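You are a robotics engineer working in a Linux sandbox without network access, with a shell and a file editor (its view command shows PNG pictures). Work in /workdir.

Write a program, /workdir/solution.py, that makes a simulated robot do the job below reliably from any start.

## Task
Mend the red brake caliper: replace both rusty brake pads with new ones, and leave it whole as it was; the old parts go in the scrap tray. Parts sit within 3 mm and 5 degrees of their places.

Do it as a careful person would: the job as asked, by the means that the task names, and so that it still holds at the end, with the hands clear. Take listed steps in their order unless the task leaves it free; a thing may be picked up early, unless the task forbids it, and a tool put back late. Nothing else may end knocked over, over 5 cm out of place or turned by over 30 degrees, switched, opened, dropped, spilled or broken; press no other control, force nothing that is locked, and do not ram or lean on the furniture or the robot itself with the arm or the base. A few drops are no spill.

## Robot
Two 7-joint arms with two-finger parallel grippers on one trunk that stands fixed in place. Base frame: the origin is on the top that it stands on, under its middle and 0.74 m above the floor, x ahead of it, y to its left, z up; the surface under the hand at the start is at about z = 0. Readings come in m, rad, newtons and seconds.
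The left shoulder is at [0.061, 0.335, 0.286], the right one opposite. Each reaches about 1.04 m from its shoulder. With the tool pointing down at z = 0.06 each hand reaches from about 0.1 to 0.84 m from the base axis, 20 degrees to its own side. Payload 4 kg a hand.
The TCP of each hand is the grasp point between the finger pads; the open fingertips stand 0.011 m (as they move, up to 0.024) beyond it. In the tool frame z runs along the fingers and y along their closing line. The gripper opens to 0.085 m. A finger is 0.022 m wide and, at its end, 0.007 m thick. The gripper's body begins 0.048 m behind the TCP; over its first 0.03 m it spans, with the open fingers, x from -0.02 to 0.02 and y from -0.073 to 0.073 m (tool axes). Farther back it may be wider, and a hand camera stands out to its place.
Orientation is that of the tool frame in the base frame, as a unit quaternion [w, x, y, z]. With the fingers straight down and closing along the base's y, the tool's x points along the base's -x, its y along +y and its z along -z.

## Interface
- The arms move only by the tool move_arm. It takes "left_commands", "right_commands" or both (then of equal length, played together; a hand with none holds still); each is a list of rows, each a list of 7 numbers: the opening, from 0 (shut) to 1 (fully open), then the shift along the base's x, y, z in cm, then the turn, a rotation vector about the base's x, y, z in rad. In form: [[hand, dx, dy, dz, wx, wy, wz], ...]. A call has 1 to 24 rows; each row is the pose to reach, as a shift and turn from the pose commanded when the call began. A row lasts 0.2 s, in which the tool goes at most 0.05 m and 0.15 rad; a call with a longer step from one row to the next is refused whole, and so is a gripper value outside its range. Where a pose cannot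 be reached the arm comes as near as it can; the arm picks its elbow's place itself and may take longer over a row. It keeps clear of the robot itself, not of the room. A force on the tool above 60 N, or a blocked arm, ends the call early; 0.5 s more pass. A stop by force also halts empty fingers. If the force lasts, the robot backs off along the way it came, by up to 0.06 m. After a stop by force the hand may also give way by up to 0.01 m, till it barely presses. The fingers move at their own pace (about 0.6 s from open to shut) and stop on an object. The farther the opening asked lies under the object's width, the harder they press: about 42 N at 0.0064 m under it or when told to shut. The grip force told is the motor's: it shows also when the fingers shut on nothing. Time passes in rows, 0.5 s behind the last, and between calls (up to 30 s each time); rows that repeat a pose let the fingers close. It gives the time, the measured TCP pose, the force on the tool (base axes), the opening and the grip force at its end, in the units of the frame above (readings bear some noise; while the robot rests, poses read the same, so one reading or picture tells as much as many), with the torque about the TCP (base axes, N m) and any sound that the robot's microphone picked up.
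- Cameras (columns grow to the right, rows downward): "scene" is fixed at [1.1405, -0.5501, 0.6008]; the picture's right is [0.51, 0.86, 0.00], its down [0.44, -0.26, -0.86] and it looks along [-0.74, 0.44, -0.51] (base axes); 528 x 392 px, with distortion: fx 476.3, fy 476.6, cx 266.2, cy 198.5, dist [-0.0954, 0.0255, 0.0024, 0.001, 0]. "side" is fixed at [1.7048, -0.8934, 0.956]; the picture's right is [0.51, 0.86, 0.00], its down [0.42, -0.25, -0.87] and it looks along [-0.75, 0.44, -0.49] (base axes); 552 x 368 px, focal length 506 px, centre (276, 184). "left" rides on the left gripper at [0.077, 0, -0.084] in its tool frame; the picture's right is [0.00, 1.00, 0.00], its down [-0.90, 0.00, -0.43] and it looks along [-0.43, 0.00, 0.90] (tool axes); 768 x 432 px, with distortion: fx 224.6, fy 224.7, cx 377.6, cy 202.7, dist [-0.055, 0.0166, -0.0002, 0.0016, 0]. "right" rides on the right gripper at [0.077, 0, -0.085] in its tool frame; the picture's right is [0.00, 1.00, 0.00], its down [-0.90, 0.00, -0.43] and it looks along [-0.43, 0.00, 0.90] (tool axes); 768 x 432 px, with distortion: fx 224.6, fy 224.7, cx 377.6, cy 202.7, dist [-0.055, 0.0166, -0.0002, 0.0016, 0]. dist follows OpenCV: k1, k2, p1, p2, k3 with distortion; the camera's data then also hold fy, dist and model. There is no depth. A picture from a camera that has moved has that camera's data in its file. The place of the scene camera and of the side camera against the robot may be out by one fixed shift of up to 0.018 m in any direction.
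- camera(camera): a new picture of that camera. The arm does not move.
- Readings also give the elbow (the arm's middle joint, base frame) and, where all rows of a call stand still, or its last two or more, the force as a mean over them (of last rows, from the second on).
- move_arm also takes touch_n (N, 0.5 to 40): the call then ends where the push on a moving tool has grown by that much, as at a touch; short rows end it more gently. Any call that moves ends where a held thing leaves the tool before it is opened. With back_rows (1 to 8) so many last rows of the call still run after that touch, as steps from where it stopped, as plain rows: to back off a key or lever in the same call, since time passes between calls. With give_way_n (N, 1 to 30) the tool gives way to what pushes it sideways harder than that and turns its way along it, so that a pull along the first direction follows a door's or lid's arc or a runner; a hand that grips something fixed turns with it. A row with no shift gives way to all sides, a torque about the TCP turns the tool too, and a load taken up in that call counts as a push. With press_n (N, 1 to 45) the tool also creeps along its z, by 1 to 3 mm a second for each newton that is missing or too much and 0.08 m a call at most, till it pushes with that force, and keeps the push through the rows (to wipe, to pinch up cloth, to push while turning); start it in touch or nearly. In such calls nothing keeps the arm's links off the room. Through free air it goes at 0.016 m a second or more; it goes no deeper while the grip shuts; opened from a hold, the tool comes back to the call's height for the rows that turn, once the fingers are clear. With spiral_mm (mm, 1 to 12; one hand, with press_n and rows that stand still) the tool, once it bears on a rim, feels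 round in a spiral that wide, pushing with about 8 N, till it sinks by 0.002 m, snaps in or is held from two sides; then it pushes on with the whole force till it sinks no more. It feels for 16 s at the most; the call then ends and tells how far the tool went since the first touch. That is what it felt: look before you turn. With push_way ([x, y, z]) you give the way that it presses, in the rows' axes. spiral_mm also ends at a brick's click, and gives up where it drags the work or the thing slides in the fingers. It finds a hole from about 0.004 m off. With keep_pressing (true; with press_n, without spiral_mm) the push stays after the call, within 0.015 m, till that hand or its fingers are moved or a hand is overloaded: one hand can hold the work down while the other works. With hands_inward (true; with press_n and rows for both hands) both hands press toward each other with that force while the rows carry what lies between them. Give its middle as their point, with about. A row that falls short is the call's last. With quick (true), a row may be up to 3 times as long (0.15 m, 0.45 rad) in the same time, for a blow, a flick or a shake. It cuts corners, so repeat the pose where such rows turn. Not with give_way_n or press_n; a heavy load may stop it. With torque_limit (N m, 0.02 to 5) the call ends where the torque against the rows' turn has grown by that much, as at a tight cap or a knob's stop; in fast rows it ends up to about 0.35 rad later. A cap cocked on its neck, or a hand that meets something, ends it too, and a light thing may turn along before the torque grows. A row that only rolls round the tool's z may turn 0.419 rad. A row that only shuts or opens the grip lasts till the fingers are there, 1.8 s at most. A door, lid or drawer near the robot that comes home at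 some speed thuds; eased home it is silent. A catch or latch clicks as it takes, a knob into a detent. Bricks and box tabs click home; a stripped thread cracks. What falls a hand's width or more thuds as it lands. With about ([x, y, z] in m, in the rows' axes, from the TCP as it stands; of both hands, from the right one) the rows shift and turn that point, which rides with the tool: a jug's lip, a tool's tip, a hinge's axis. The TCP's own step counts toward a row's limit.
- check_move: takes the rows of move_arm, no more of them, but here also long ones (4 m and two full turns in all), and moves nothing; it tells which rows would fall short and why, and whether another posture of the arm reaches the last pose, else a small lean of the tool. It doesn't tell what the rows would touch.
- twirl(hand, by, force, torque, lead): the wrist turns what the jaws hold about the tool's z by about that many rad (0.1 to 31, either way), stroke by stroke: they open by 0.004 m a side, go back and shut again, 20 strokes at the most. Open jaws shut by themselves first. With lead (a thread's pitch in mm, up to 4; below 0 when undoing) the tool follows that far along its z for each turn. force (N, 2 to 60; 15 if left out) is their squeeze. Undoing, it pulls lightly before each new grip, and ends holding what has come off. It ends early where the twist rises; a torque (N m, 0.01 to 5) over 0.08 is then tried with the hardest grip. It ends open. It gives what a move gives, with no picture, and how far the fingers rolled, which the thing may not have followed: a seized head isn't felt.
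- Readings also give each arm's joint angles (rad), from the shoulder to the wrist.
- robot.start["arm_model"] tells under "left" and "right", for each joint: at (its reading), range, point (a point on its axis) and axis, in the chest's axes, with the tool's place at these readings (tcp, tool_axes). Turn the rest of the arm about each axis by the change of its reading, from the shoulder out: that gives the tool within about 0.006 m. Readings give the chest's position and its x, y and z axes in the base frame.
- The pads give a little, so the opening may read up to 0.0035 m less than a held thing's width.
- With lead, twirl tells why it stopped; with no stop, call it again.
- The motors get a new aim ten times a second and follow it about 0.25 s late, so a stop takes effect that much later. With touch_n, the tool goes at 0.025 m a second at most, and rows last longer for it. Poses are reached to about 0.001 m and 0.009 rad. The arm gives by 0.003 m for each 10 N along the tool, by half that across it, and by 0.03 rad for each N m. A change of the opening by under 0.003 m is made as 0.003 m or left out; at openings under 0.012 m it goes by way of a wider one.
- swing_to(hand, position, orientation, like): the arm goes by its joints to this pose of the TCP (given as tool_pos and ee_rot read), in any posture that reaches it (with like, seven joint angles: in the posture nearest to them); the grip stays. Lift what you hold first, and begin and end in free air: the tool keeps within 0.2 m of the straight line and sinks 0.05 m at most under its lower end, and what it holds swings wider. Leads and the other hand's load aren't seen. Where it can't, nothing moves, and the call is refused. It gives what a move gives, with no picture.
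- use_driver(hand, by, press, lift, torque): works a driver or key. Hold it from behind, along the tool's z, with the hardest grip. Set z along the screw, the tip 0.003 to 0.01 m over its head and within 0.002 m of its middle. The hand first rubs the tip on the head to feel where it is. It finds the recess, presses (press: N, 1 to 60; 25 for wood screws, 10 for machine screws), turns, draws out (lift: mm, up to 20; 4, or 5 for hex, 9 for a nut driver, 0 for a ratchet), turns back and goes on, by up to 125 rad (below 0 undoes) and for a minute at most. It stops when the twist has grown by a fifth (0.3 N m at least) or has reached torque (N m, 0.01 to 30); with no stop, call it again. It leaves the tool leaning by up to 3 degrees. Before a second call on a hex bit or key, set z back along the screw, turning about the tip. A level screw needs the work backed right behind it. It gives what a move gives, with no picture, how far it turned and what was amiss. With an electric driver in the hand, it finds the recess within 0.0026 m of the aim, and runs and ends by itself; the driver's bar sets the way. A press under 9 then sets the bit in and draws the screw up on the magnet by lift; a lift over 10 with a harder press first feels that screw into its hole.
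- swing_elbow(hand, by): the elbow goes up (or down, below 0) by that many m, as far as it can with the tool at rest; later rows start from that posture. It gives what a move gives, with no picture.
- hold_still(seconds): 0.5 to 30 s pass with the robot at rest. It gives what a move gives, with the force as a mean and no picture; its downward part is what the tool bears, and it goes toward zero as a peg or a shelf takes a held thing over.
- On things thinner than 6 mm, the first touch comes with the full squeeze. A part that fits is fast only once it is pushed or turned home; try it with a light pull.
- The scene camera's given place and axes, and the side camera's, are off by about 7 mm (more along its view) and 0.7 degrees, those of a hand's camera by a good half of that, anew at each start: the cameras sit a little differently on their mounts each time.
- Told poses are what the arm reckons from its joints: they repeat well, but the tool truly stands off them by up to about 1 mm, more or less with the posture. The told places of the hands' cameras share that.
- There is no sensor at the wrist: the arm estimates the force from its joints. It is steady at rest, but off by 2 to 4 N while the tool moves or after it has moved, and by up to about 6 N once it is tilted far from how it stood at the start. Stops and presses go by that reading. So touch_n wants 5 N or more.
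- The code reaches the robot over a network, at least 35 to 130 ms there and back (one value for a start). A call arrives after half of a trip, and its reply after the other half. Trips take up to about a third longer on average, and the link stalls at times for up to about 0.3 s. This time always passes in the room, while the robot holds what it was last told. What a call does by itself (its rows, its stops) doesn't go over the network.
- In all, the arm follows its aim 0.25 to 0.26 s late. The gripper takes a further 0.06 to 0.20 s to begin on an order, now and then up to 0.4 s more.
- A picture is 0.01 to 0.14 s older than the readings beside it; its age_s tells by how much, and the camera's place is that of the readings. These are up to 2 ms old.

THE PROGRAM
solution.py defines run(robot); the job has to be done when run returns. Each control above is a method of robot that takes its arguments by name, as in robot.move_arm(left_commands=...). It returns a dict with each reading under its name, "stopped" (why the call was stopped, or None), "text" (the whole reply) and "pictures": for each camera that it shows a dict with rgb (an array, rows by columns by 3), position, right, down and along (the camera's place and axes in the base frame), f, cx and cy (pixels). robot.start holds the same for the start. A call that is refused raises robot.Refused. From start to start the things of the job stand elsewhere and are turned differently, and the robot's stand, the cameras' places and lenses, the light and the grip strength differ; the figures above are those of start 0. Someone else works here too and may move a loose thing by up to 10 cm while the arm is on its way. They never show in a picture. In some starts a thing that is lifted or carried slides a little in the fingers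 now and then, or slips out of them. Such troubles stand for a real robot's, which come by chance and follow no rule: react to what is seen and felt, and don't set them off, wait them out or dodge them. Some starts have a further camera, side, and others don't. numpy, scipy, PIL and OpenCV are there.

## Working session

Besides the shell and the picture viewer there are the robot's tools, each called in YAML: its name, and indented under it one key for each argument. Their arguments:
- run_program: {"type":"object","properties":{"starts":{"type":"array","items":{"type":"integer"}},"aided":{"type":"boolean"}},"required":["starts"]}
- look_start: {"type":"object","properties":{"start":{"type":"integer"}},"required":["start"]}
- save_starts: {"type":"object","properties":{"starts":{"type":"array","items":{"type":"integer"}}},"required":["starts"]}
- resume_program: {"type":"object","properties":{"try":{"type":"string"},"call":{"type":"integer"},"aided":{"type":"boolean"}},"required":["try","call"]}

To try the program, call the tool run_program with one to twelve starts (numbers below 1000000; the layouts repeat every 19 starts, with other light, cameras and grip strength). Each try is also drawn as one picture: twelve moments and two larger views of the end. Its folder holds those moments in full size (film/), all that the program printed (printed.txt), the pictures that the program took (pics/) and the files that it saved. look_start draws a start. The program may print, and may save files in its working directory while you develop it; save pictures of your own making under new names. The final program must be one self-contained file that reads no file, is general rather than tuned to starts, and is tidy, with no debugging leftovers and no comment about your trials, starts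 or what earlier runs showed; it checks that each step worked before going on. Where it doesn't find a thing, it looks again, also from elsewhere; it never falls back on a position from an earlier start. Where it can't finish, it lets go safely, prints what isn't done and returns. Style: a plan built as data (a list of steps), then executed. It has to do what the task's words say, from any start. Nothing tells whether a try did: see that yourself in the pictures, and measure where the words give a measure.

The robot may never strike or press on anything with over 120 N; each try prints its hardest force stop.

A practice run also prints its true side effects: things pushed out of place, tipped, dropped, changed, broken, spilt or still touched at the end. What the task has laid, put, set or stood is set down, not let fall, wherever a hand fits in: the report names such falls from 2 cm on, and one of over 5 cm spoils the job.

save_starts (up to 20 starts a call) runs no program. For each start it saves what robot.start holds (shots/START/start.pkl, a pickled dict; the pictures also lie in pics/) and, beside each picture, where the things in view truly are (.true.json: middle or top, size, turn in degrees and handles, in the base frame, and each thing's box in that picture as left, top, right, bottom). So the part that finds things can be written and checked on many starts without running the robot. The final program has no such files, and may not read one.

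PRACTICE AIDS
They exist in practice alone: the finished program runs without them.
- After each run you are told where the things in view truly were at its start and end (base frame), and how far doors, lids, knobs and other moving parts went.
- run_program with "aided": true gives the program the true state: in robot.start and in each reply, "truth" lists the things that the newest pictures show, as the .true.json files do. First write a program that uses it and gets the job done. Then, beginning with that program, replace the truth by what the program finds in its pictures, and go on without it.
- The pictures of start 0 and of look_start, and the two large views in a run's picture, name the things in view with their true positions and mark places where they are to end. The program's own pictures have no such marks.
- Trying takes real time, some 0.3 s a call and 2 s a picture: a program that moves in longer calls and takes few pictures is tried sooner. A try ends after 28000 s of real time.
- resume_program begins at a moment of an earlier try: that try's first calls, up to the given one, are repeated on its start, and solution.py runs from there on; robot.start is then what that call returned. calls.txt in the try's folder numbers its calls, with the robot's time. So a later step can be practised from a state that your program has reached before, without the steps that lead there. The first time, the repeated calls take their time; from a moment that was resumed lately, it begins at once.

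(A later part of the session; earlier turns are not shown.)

View /tmp/all.png

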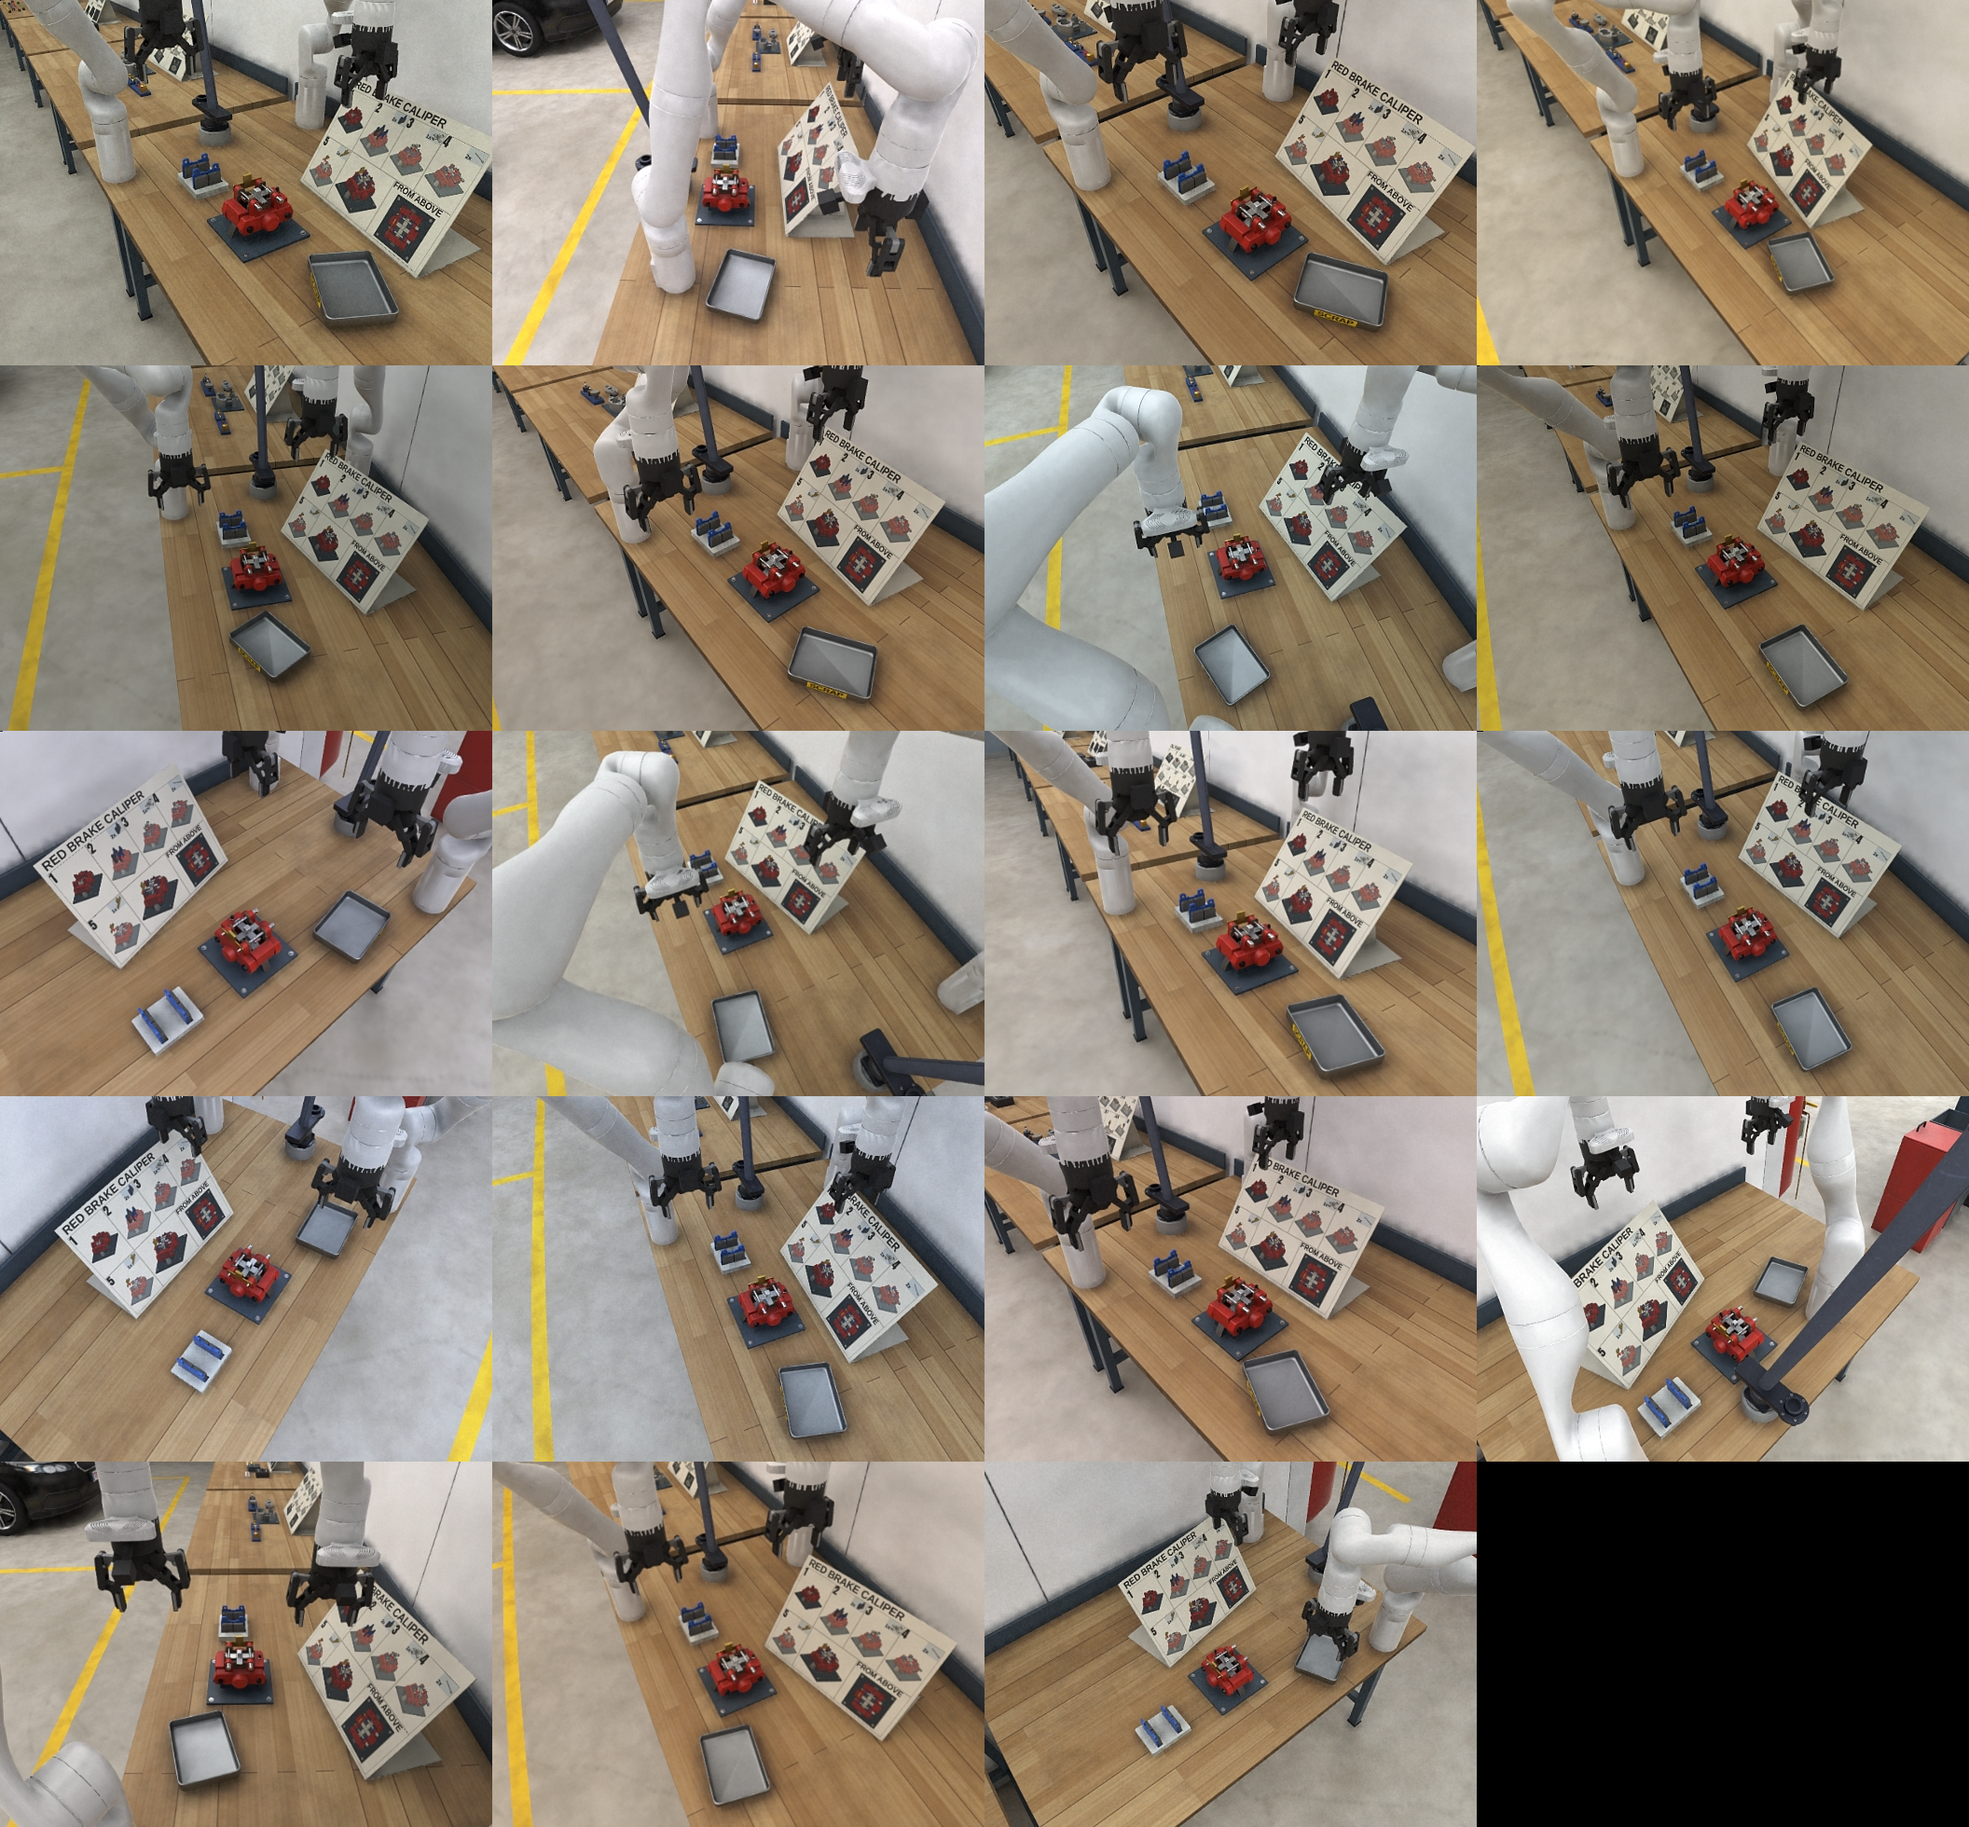

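```bash
mkdir -p /workdir/dev; cd /workdir; cat > dev/base.py <<'EOF'
import numpy as np, cv2, pickle, os, time
from scipy.spatial.transform import Rotation as Rot

def rz(a): return Rot.from_rotvec([0,0,a]).as_matrix()
def rot(v): return Rot.from_rotvec(v).as_matrix()
DOWN=np.diag([-1.,1,-1])
def q2m(q): return Rot.from_quat([q[1],q[2],q[3],q[0]]).as_matrix()
def m2q(m):
    q=Rot.from_matrix(m).as_quat(); return [float(q[3]),float(q[0]),float(q[1]),float(q[2])]
class Arm:
    def __init__(s,robot,side):
        s.robot=robot; s.side=side; s.take(robot.start); s.grip=min(1,s.width/0.085); s.n=0
        s.cp=s.p.copy(); s.cR=s.R.copy()
    def take(s,r):
        s.r=r; s.p=np.array(r[s.side+'_tool_pos']); s.R=q2m(r[s.side+'_ee_rot']); s.width=r[s.side+'_width']
        s.f=np.array(r[s.side+'_force']); s.m=np.array(r[s.side+'_moment']); s.q=r[s.side+'_joint angles']
    def go(s,p=None,R=None,grip=None,step=0.03,turn=0.12,hold=0,quiet=False,**kw):
        p=s.cp if p is None else np.array(p,float); R=s.cR if R is None else R
        if grip is not None: s.grip=grip
        while True:
            d=p-s.cp; w=Rot.from_matrix(R@s.cR.T).as_rotvec()
            n=max(1,int(np.ceil(max(np.linalg.norm(d)/step,np.linalg.norm(w)/turn))))
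            k=min(n,24-hold)
            rows=[[float(s.grip),*map(float,d*100*i/n),*map(float,w*i/n)] for i in range(1,k+1)]
            if k==n: rows+=[rows[-1]]*hold
            r=s.robot.move_arm(**{s.side+'_commands':rows},**kw); s.take(r)
            if r['stopped']:
                s.cp=s.p.copy(); s.cR=s.R.copy(); break
            s.cp=s.cp+d*k/n; s.cR=rot(w*k/n)@s.cR
            if k==n: break
        if not quiet: print('go',np.round(p,4),'at',s.p,'err',np.round((s.p-p)*1000,1),'rot',np.round(Rot.from_matrix(s.R@R.T).as_rotvec(),3),'f',s.f,'m',s.m,'w',s.width,r['stopped'],r['time_s'])
        return r
    def pic(s,name,cam=None):
        cam=cam or s.side
        r=s.robot.camera(camera=cam); p=r['pictures'][cam]
        pickle.dump(dict(p,tp=s.p,tR=s.R,truth=r.get('truth'),width=s.width),open(name+'.pkl','wb'))
        return p
CAMP=np.array([0.077,0,-0.085]); CAMA=np.array([-0.4315,0,0.9021])
def look_pose(target,dist,az,el):
    "camera looks at the target along azimuth az, el below the horizon"
    a=np.array([np.cos(az)*np.cos(el),np.sin(az)*np.cos(el),-np.sin(el)])
    R=rz(az)@rot([0,el-np.arcsin(0.9021),0])@DOWN
    c=np.array(target)-a*dist
    return c-R@CAMP,R
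EOF
cat > dev/e1.py <<'EOF'
def run(robot):
    A=Arm(robot,'right'); L=Arm(robot,'left')
    print(os.getcwd(), os.listdir('.'))
    r=L.go(L.p+[-0.1,0.25,0.1]); print(r['text']); print(r.keys(), r['pictures'].keys())
    C=np.array([0.47,-0.135,0.095])
    d=np.radians
    for i,(dist,az,el) in enumerate([(0.2,0,90),(0.15,0,64),(0.14,0,45),(0.15,45,50),(0.15,90,50),(0.15,90,80),(0.15,135,50),(0.15,180,55)]):
        p,R=look_pose(C,dist,d(az),d(el))
        A.go(p+[0,0,0.06],R); A.go(p,R); print(A.q); A.pic(f'v{i}'); A.go(p+[0,0,0.06],R)
    A.go([0.47,-0.2,0.35],rz(d(90))@DOWN)
    for i,(x,z) in enumerate([(0.47,0.17),(0.65,0.17)]):
        p,R=look_pose([x,0.16,z],0.25,d(90),d(35))
        A.go(p,R); A.pic(f'l{i}')
    A.go([0.4,-0.2,0.35],rz(d(90))@DOWN)
    for i,(dist,az,el) in enumerate([(0.18,90,50),(0.18,150,45)]):
        p,R=look_pose([0.23,-0.155,0.05],dist,d(az),d(el))
        A.go(p+[0,0,0.08],R); A.go(p,R); A.pic(f'r{i}'); A.go(p+[0,0,0.08],R)
EOF
cat dev/base.py dev/e1.py > solution.py
```

```text
(no output)
```

run_program:
  starts: [0]
  aided: true

```text
start 0: the program ran to its end; ended at 56 s after 47 calls; force stops 0; side effects: none; picture: runs/002_start0/film.png
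truly, at the start (base frame, m): new brake pad middle [0.198, -0.155, 0.036], turned 0.0 degrees; new brake pad middle [0.262, -0.155, 0.036], turned 0.0 degrees; cross spring middle [0.47, -0.135, 0.095], turned 0.0 degrees; pad pin middle [0.472, -0.162, 0.096], turned -92.0 degrees; pad pin middle [0.472, -0.108, 0.096], turned -92.0 degrees; pin clip middle [0.429, -0.135, 0.106], turned 0.0 degrees; rusty brake pad middle [0.448, -0.135, 0.072], turned 0.0 degrees; rusty brake pad middle [0.492, -0.135, 0.072], turned 180.0 degrees; scrap top [0.729, -0.093, 0.004], turned -26.0 degrees; leaflet middle [0.569, 0.152, 0.133], turned -4.0 degrees; scrap tray middle [0.729, -0.093, 0.015], turned -26.0 degrees
truly, at the end (base frame, m): new brake pad middle [0.198, -0.155, 0.036], turned 0.0 degrees; new brake pad middle [0.262, -0.155, 0.036], turned 0.0 degrees; cross spring middle [0.47, -0.135, 0.095], turned 0.0 degrees; pad pin middle [0.472, -0.162, 0.096], turned -92.0 degrees; pad pin middle [0.472, -0.108, 0.096], turned -92.0 degrees; pin clip middle [0.429, -0.135, 0.106], turned 0.0 degrees; rusty brake pad middle [0.448, -0.135, 0.072], turned 0.0 degrees; rusty brake pad middle [0.492, -0.135, 0.072], turned 180.0 degrees; scrap top [0.729, -0.093, 0.004], turned -26.0 degrees; leaflet middle [0.569, 0.152, 0.133], turned -4.0 degrees
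 [-0.11 -0.29  0.06] w 0.0851 None 29.7
[3.0, -1.304, 1.415, 1.686, 1.316, 1.852, 3.053]
go [ 0.4705 -0.1355  0.2068] at [ 0.4656 -0.1147  0.201 ] err [-4.9 20.8 -5.8] rot [-0.38  -0.185 -0.863] f [ 0.2 -1.4  1.7] m [ 0.26 -0.07 -0.14] w 0.0851 None 30.8
go [ 0.4661 -0.135   0.2066] at [ 0.4645 -0.114   0.2007] err [-1.6 21.  -5.9] rot [-0.232 -0.281 -1.628] f [-0.3  0.8  2.1] m [ 0.04 -0.14 -0.13] w 0.0851 None 31.6
go [ 0.4661 -0.135   0.1466] at [ 0.4646 -0.1141  0.1404] err [-1.5 20.9 -6.2] rot [-0.231 -0.283 -1.628] f [-3.3  2.4  3.4] m [-0.14 -0.59  0.1 ] w 0.0851 None 32.6
[3.002, -1.304, 1.415, 1.689, 1.316, 1.848, 3.061]
go [ 0.4661 -0.135   0.2066] at [ 0.4645 -0.1149  0.2003] err [-1.6 20.1 -6.3] rot [-0.229 -0.281 -1.628] f [-4.8  0.7  2.2] m [ 0.06 -0.74  0.07] w 0.0851 None 33.7
go [ 0.47 -0.2   0.35] at [ 0.4683 -0.1792  0.3444] err [-1.7 20.8 -5.6] rot [-0.28  -0.041 -1.648] f [-2.   1.  -0.1] m [-0.14 -0.27  0.  ] w 0.0851 None 37.1
go [0.47   0.064  0.2772] at [ 0.4692 -0.0436  0.3061] err [  -0.8 -107.6   28.9] rot [-0.472  0.593 -1.555] f [-2.5  0.2  3.2] m [-0.12 -0.59 -0.04] w 0.0851 None 38.9
go [0.65   0.064  0.2772] at [ 0.4773 -0.0458  0.3062] err [-172.7 -109.8   29. ] rot [-0.462  0.599 -1.553] f [-0.5  1.7  1.2] m [-0.3  -0.1  -0.01] w 0.0851 None 39.8
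go [ 0.4  -0.2   0.35] at [ 0.2272 -0.3093  0.3789] err [-172.8 -109.3   28.9] rot [-0.461 -0.249 -1.648] f [-1.7  0.9  3.4] m [ 0.13 -0.25  0.03] w 0.0851 None 43.1
go [ 0.23   -0.1749  0.2048] at [ 0.1279 -0.2941  0.294 ] err [-102.1 -119.2   89.2] rot [-0.541  0.083 -1.669] f [-3.6 -0.3  2.9] m [ 0.21 -0.57  0.13] w 0.0851 None 48.4
go [ 0.23   -0.1749  0.1248] at [ 0.1284 -0.2946  0.2366] err [-101.6 -119.7  111.8] rot [-0.542  0.085 -1.67 ] f [-2.7 -0.4  1.5] m [ 0.17 -0.35  0.08] w 0.0851 None 50.0
go [ 0.23   -0.1749  0.2048] at [ 0.128  -0.2942  0.3163] err [-102.  -119.3  111.5] rot [-0.536  0.088 -1.668] f [-1.6  0.8  0.2] m [-0.04 -0.26 -0.01] w 0.0851 None 51.3
go [ 0.2528 -0.1682  0.2027] at [ 0.1508 -0.2871  0.3147] err [-102.  -118.9  112. ] rot [-0.472 -0.35  -1.648] f [-5.2  1.6  1.4] m [-0.18 -0.79  0.04] w 0.0851 None 53.7
go [ 0.2528 -0.1682  0.1227] at [ 0.1505 -0.2882  0.2775] err [-102.3 -120.   154.8] rot [-0.473 -0.351 -1.653] f [-1.8  2.5  3.2] m [-0.23 -0.25  0.03] w 0.0851 None 54.7
go [ 0.2528 -0.1682  0.2027] at [ 0.1511 -0.2885  0.3581] err [-101.7 -120.3  155.4] rot [-0.467 -0.346 -1.653] f [-2.3 -0.1  2.8] m [ 0.23 -0.3   0.05] w 0.0851 None 56.0
```

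```bash
cd /workdir; ls -R runs/002_start0 | head -120; cat runs/002_start0/printed.txt | head -70; head -20 runs/002_start0/calls.txt
```

```text
runs/002_start0:
calls.txt
film
film.png
l0.pkl
l1.pkl
pics
printed.txt
r0.pkl
r1.pkl
solution.py
v0.pkl
v1.pkl
v2.pkl
v3.pkl
v4.pkl
v5.pkl
v6.pkl
v7.pkl

runs/002_start0/film:
00_0s.png
01_6s.png
02_11s.png
03_17s.png
04_23s.png
05_29s.png
06_29s.png
07_37s.png
08_43s.png
09_48s.png
10_54s.png
11_56s.png

runs/002_start0/pics:
000_left.json
000_left.png
000_right.json
000_right.png
000_scene.json
000_scene.png
000_side.json
000_side.png
005_right.json
005_right.png
010_right.json
010_right.png
014_right.json
014_right.png
019_right.json
019_right.png
024_right.json
024_right.png
028_right.json
028_right.png
033_right.json
033_right.png
037_right.json
037_right.png
042_right.json
042_right.png
044_right.json
044_right.png
050_right.json
050_right.png
055_right.json
055_right.png
/workdir/runs/002_start0 ['.link', 'solution.py', 'printed.txt', 'pics']
go [0.4379 0.328  0.3912] at [0.4376 0.3285 0.3914] err [-0.3  0.5  0.2] rot [-0.002 -0.002 -0.   ] f [ 0.9 -0.2  0.9] m [-0.04  0.07  0.  ] w 0.0851 None 2.6
time_s: 2.6
left_tool_pos: [0.4376, 0.3285, 0.3914]
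left_ee_rot: [0.001, -0.001, 1.0, -0.001]
left_force: [0.9, -0.2, 0.9]
left_moment: [-0.04, 0.07, 0.0]
left_width: 0.0851
left_finger_force: 0.1
left_joint angles: [-0.361, 0.176, -0.445, 1.412, 0.073, 1.569, 3.061]
left_elbow: [0.1241, 0.3611, 0.7009]
right_tool_pos: [0.37, -0.2732, 0.3566]
right_ee_rot: [0.0, 0.0, 1.0, 0.001]
right_force: [0.2, -0.1, 0.2]
right_moment: [0.04, 0.03, 0.01]
right_width: 0.0851
right_finger_force: 0.0
right_joint angles: [2.04, -0.524, 1.243, 1.719, 0.494, 1.602, 2.314]
right_elbow: [0.1619, -0.509, 0.653]
left joints allow a turn about the tool's z of: [0.0, -6.283]
chest position: [0.0001, 0.0, 0.2857]
chest axes: [[1.0, 0.0, 0.0], [0.0, 1.0, 0.0], [0.0, 0.0, 1.0]]
dict_keys(['stopped', 'text', 'time_s', 'left_tool_pos', 'left_ee_rot', 'left_force', 'left_moment', 'left_width', 'left_finger_force', 'left_joint angles', 'left_elbow', 'right_tool_pos', 'right_ee_rot', 'right_force', 'right_moment', 'right_width', 'right_finger_force', 'right_joint angles', 'right_elbow', "left joints allow a turn about the tool's z of", 'chest position', 'chest axes', 'truth', 'pictures']) dict_keys([])
go [ 0.5028 -0.135   0.2451] at [ 0.5032 -0.1352  0.2456] err [ 0.4 -0.2  0.5] rot [-0.002 -0.003 -0.002] f [-3.5  0.3  1.9] m [-0.24 -0.54 -0.05] w 0.0851 None 5.5
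go [ 0.5028 -0.135   0.1851] at [ 0.5032 -0.1351  0.1857] err [ 0.4 -0.1  0.6] rot [-0.002 -0.003 -0.002] f [-2.4  1.   2.3] m [-0.26 -0.38 -0.02] w 0.0851 None 7.3
[2.993, -1.098, 1.932, 1.1, 0.654, 1.792, 2.272]
go [ 0.5028 -0.135   0.2451] at [ 0.503  -0.135   0.2456] err [0.2 0.  0.5] rot [-0.001 -0.003 -0.004] f [-0.7  1.6  3. ] m [-0.26 -0.28 -0.12] w 0.0851 None 8.5
go [ 0.4819 -0.135   0.2054] at [ 0.482  -0.1349  0.2058] err [0.1 0.1 0.4] rot [-0.006 -0.     0.002] f [-3.2  2.4  3.9] m [-0.29 -0.44 -0.08] w 0.0851 None 9.9
go [ 0.4819 -0.135   0.1454] at [ 0.4821 -0.1349  0.1451] err [ 0.2  0.1 -0.3] rot [-0.004  0.002  0.002] f [-2.3  0.8  1.4] m [-0.17 -0.46 -0.11] w 0.0851 None 10.9
[2.859, -0.855, 1.946, 1.719, 0.866, 1.194, 1.988]
go [ 0.4819 -0.135   0.2054] at [ 0.4819 -0.135   0.2055] err [0.  0.  0.1] rot [-0.002 -0.     0.002] f [-2.6  1.1  3.3] m [-0.04 -0.33 -0.14] w 0.0851 None 12.0
go [ 0.4719 -0.135   0.1995] at [ 0.4716 -0.1348  0.1997] err [-0.3  0.2  0.2] rot [-0.002 -0.003 -0.   ] f [-0.3  1.1  1.8] m [ 0.01 -0.11 -0.21] w 0.0851 None 13.3
go [ 0.4719 -0.135   0.1395] at [ 0.4716 -0.1345  0.14  ] err [-0.3  0.5  0.5] rot [ 0.    -0.002 -0.002] f [-3.4 -0.1  3.4] m [-0.03 -0.45 -0.12] w 0.0851 None 14.3
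[2.901, -0.651, 2.039, 2.073, 1.204, 0.857, 1.553]
go [ 0.4719 -0.135   0.1995] at [ 0.4719 -0.1348  0.2004] err [-0.   0.2  0.9] rot [ 0.    -0.003 -0.002] f [-2.3  0.6  1.7] m [-0.08 -0.18 -0.19] w 0.0851 None 15.3
go [ 0.4695 -0.1355  0.2068] at [ 0.4698 -0.1352  0.2073] err [0.3 0.3 0.5] rot [-0.    -0.004 -0.001] f [ 0.9 -0.5  1.7] m [-0.05  0.12 -0.13] w 0.0851 None 17.3
go [ 0.4695 -0.1355  0.1468] at [ 0.4698 -0.1352  0.1465] err [ 0.3  0.3 -0.3] rot [-0.001 -0.002 -0.002] f [-2.7  0.2  2.7] m [-0.16 -0.39 -0.15] w 0.0851 None 18.3
[2.634, -0.88, 1.721, 2.007, 1.124, 0.977, 2.525]
go [ 0.4695 -0.1355  0.2068] at [ 0.4693 -0.1352  0.2076] err [-0.2  0.3  0.8] rot [-0.002 -0.005 -0.004] f [-0.2  1.2  1. ] m [-0.23 -0.12 -0.17] w 0.0851 None 19.6
go [ 0.47   -0.1357  0.2068] at [ 0.4691 -0.1353  0.2067] err [-0.9  0.4 -0.1] rot [ 0.005 -0.001 -0.09 ] f [-2.  -1.8  3.2] m [ 0.04 -0.35 -0.15] w 0.0851 None 21.9
go [ 0.47   -0.1357  0.1468] at [ 0.4676 -0.1365  0.1471] err [-2.4 -0.8  0.3] rot [-0.004  0.002 -0.094] f [-1.9  1.   3.1] m [-0.36 -0.3  -0.14] w 0.0851 None 23.0
[2.848, -1.707, 0.85, 1.878, 1.501, 2.049, 3.061]
go [ 0.47   -0.1357  0.2068] at [ 0.4685 -0.1359  0.2073] err [-1.5 -0.2  0.5] rot [-0.005 -0.    -0.088] f [-2.9  0.2  2.3] m [-0.24 -0.44 -0.32] w 0.0851 None 24.3
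go [ 0.47   -0.1097  0.2002] at [ 0.467  -0.1143  0.2015] err [-3.  -4.6  1.3] rot [ 0.103 -0.044 -0.078] f [-3.2  0.2  2.7] m [-0.02 -0.6   0.06] w 0.0851 None 25.9
go [ 0.47   -0.1097  0.1402] at [ 0.4675 -0.1144  0.1408] err [-2.5 -4.7  0.6] rot [ 0.103 -0.047 -0.079] f [-1.4  1.9  6.2] m [-0.17 -0.32  0.08] w 0.0851 None 26.9
[3.007, -1.297, 1.431, 1.669, 1.309, 1.848, 3.063]
go [ 0.47   -0.1097  0.2002] at [ 0.4672 -0.1145  0.2011] err [-2.8 -4.8  0.9] rot [ 0.106 -0.044 -0.08 ] f [-1.9  3.3  1.5] m [-0.43 -0.37 -0.06] w 0.0851 None 28.0
go [ 0.4705 -0.1355  0.2068] at [ 0.4662 -0.1144  0.2011] err [-4.3 21.1 -5.7] rot [-0.381 -0.187 -0.862] f [-2.3  2.8  1.9] m [-0.29 -0.4  -0.02] w 0.0851 None 28.7
go [ 0.4705 -0.1355  0.1468] at [ 0.4655 -0.1146  0.1407] err [-5.  20.9 -6.1] rot [-0.384 -0.188 -0.862] f [-1.2  1.8  3.3] m [-0.11 -0.29  0.06] w 0.0851 None 29.7
[3.0, -1.304, 1.415, 1.686, 1.316, 1.852, 3.053]
go [ 0.4705 -0.1355  0.2068] at [ 0.4656 -0.1147  0.201 ] err [-4.9 20.8 -5.8] rot [-0.38  -0.185 -0.863] f [ 0.2 -1.4  1.7] m [ 0.26 -0.07 -0.14] w 0.0851 None 30.8
go [ 0.4661 -0.135   0.2066] at [ 0.4645 -0.114   0.2007] err [-1.6 21.  -5.9] rot [-0.232 -0.281 -1.628] f [-0.3  0.8  2.1] m [ 0.04 -0.14 -0.13] w 0.0851 None 31.6
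go [ 0.4661 -0.135   0.1466] at [ 0.4646 -0.1141  0.1404] err [-1.5 20.9 -6.2] rot [-0.231 -0.283 -1.628] f [-3.3  2.4  3.4] m [-0.14 -0.59  0.1 ] w 0.0851 None 32.6
[3.002, -1.304, 1.415, 1.689, 1.316, 1.848, 3.061]
go [ 0.4661 -0.135   0.2066] at [ 0.4645 -0.1149  0.2003] err [-1.6 20.1 -6.3] rot [-0.229 -0.281 -1.628] f [-4.8  0.7  2.2] m [ 0.06 -0.74  0.07] w 0.0851 None 33.7
go [ 0.47 -0.2   0.35] at [ 0.4683 -0.1792  0.3444] err [-1.7 20.8 -5.6] rot [-0.28  -0.041 -1.648] f [-2.   1.  -0.1] m [-0.14 -0.27  0.  ] w 0.0851 None 37.1
go [0.47   0.064  0.2772] at [ 0.4692 -0.0436  0.3061] err [  -0.8 -107.6   28.9] rot [-0.472  0.593 -1.555] f [-2.5  0.2  3.2] m [-0.12 -0.59 -0.04] w 0.0851 None 38.9
go [0.65   0.064  0.2772] at [ 0.4773 -0.0458  0.3062] err [-172.7 -109.8   29. ] rot [-0.462  0.599 -1.553] f [-0.5  1.7  1.2] m [-0.3  -0.1  -0.01] w 0.0851 None 39.8
go [ 0.4  -0.2   0.35] at [ 0.2272 -0.3093  0.3789] err [-172.8 -109.3   28.9] rot [-0.461 -0.249 -1.648] f [-1.7  0.9  3.4] m [ 0.13 -0.25  0.03] w 0.0851 None 43.1
go [ 0.23   -0.1749  0.2048] at [ 0.1279 -0.2941  0.294 ] err [-102.1 -119.2   89.2] rot [-0.541  0.083 -1.669] f [-3.6 -0.3  2.9] m [ 0.21 -0.57  0.13] w 0.0851 None 48.4
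go [ 0.23   -0.1749  0.1248] at [ 0.1284 -0.2946  0.2366] err [-101.6 -119.7  111.8] rot [-0.542  0.085 -1.67 ] f [-2.7 -0.4  1.5] m [ 0.17 -0.35  0.08] w 0.0851 None 50.0
go [ 0.23   -0.1749  0.2048] at [ 0.128  -0.2942  0.3163] err [-102.  -119.3  111.5] rot [-0.536  0.088 -1.668] f [-1.6  0.8  0.2] m [-0.04 -0.26 -0.01] w 0.0851 None 51.3
go [ 0.2528 -0.1682  0.2027] at [ 0.1508 -0.2871  0.3147] err [-102.  -118.9  112. ] rot [-0.472 -0.35  -1.648] f [-5.2  1.6  1.4] m [-0.18 -0.79  0.04] w 0.0851 None 53.7
go [ 0.2528 -0.1682  0.1227] at [ 0.1505 -0.2882  0.2775] err [-102.3 -120.   154.8] rot [-0.473 -0.351 -1.653] f [-1.8  2.5  3.2] m [-0.23 -0.25  0.03] w 0.0851 None 54.7
go [ 0.2528 -0.1682  0.2027] at [ 0.1511 -0.2885  0.3581] err [-101.7 -120.3  155.4] rot [-0.467 -0.346 -1.653] f [-2.3 -0.1  2.8] m [ 0.23 -0.3   0.05] w 0.0851 None 56.0
1 2.6 s move_arm
2 5.5 s move_arm
3 7.3 s move_arm
4 7.4 s camera
5 8.5 s move_arm
6 9.9 s move_arm
7 10.9 s move_arm
8 11.0 s camera
9 12.0 s move_arm
10 13.3 s move_arm
11 14.3 s move_arm
12 14.3 s camera
13 15.3 s move_arm
14 17.3 s move_arm
15 18.3 s move_arm
16 18.4 s camera
17 19.6 s move_arm
18 21.9 s move_arm
19 23.0 s move_arm
20 23.1 s camera
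```

View /workdir/runs/002_start0/film.png

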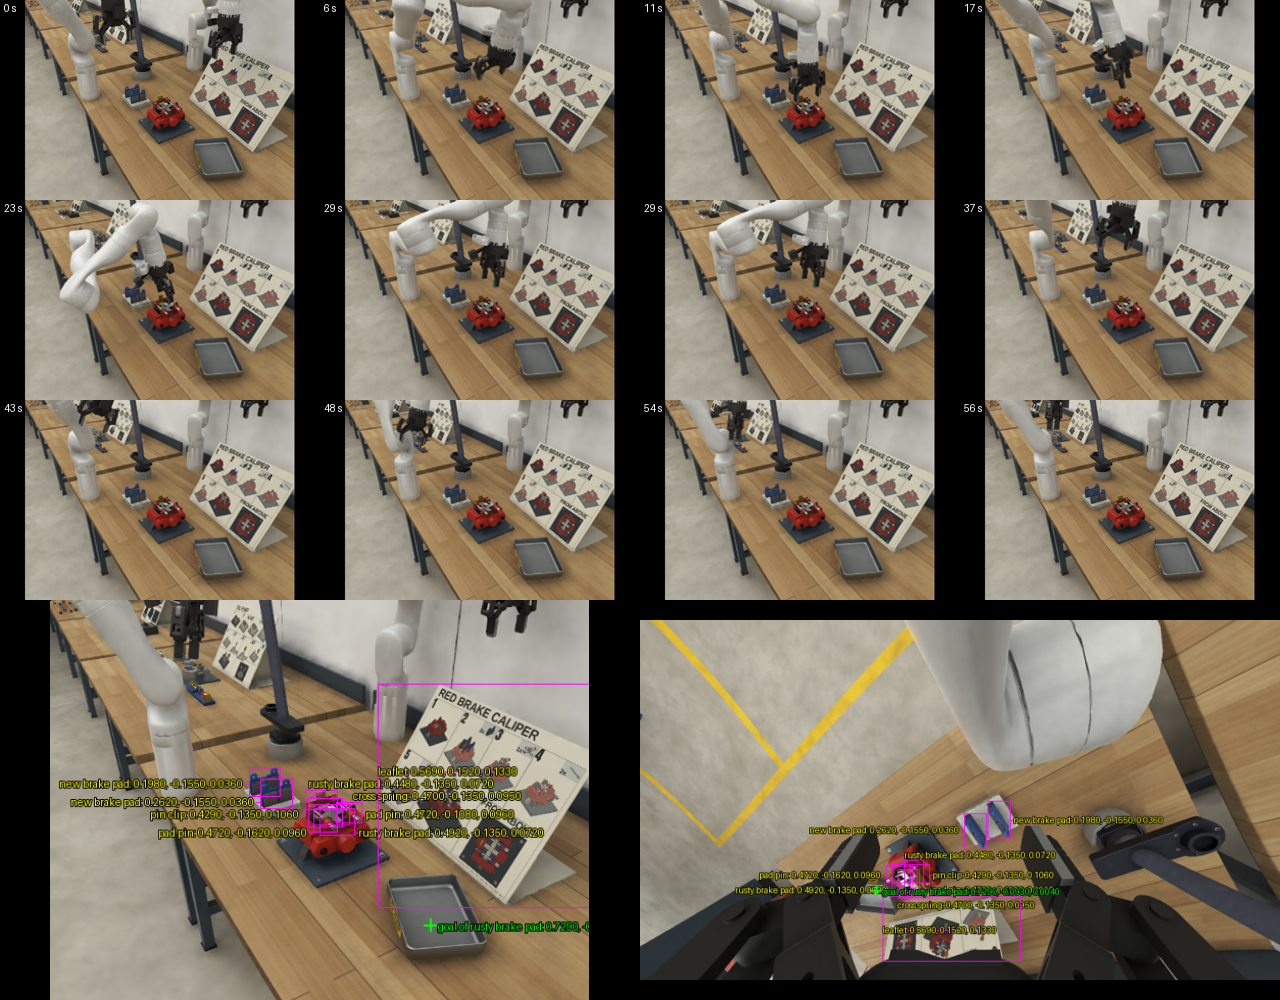

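```bash
cd /workdir; cat > dev/mont.py <<'EOF'
import sys,pickle,numpy as np,cv2
def load(f):
    if f.endswith('.pkl'): return pickle.load(open(f,'rb'))['rgb']
    return cv2.imread(f)[...,::-1]
def mont(files,out,crop=None,scale=1,cols=2):
    ims=[]
    for f in files:
        im=load(f) if isinstance(f,str) else f
        if crop: im=im[crop[1]:crop[3],crop[0]:crop[2]]
        im=cv2.resize(np.ascontiguousarray(im),None,fx=scale,fy=scale,interpolation=cv2.INTER_CUBIC)
        if isinstance(f,str): cv2.putText(im,'/'.join(f.split('/')[-3:]).replace('runs/',''),(3,14),0,0.5,(255,255,0),1)
        ims.append(im)
    h=max(i.shape[0] for i in ims); w=max(i.shape[1] for i in ims)
    W=np.zeros((h*((len(ims)+cols-1)//cols),w*cols,3),np.uint8)
    for k,i in enumerate(ims): W[h*(k//cols):h*(k//cols)+i.shape[0],w*(k%cols):w*(k%cols)+i.shape[1]]=i
    cv2.imwrite(out,W[...,::-1])
if __name__=='__main__':
    out=sys.argv[1]; crop=None if sys.argv[2]=='-' else list(map(int,sys.argv[2].split(',')))
    mont(sys.argv[5:],out,crop,float(sys.argv[3]),int(sys.argv[4]))
EOF
python3 dev/mont.py /tmp/a.png 250,70,510,330 3.6 2 runs/002_start0/v{0,1,2,3}.pkl; python3 dev/mont.py /tmp/b.png 230,70,530,330 3.2 2 runs/002_start0/v{4,5,6}.pkl;  python3 dev/mont.py /tmp/c.png - 2 1 runs/002_start0/l0.pkl
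```

```text
(no output)
```

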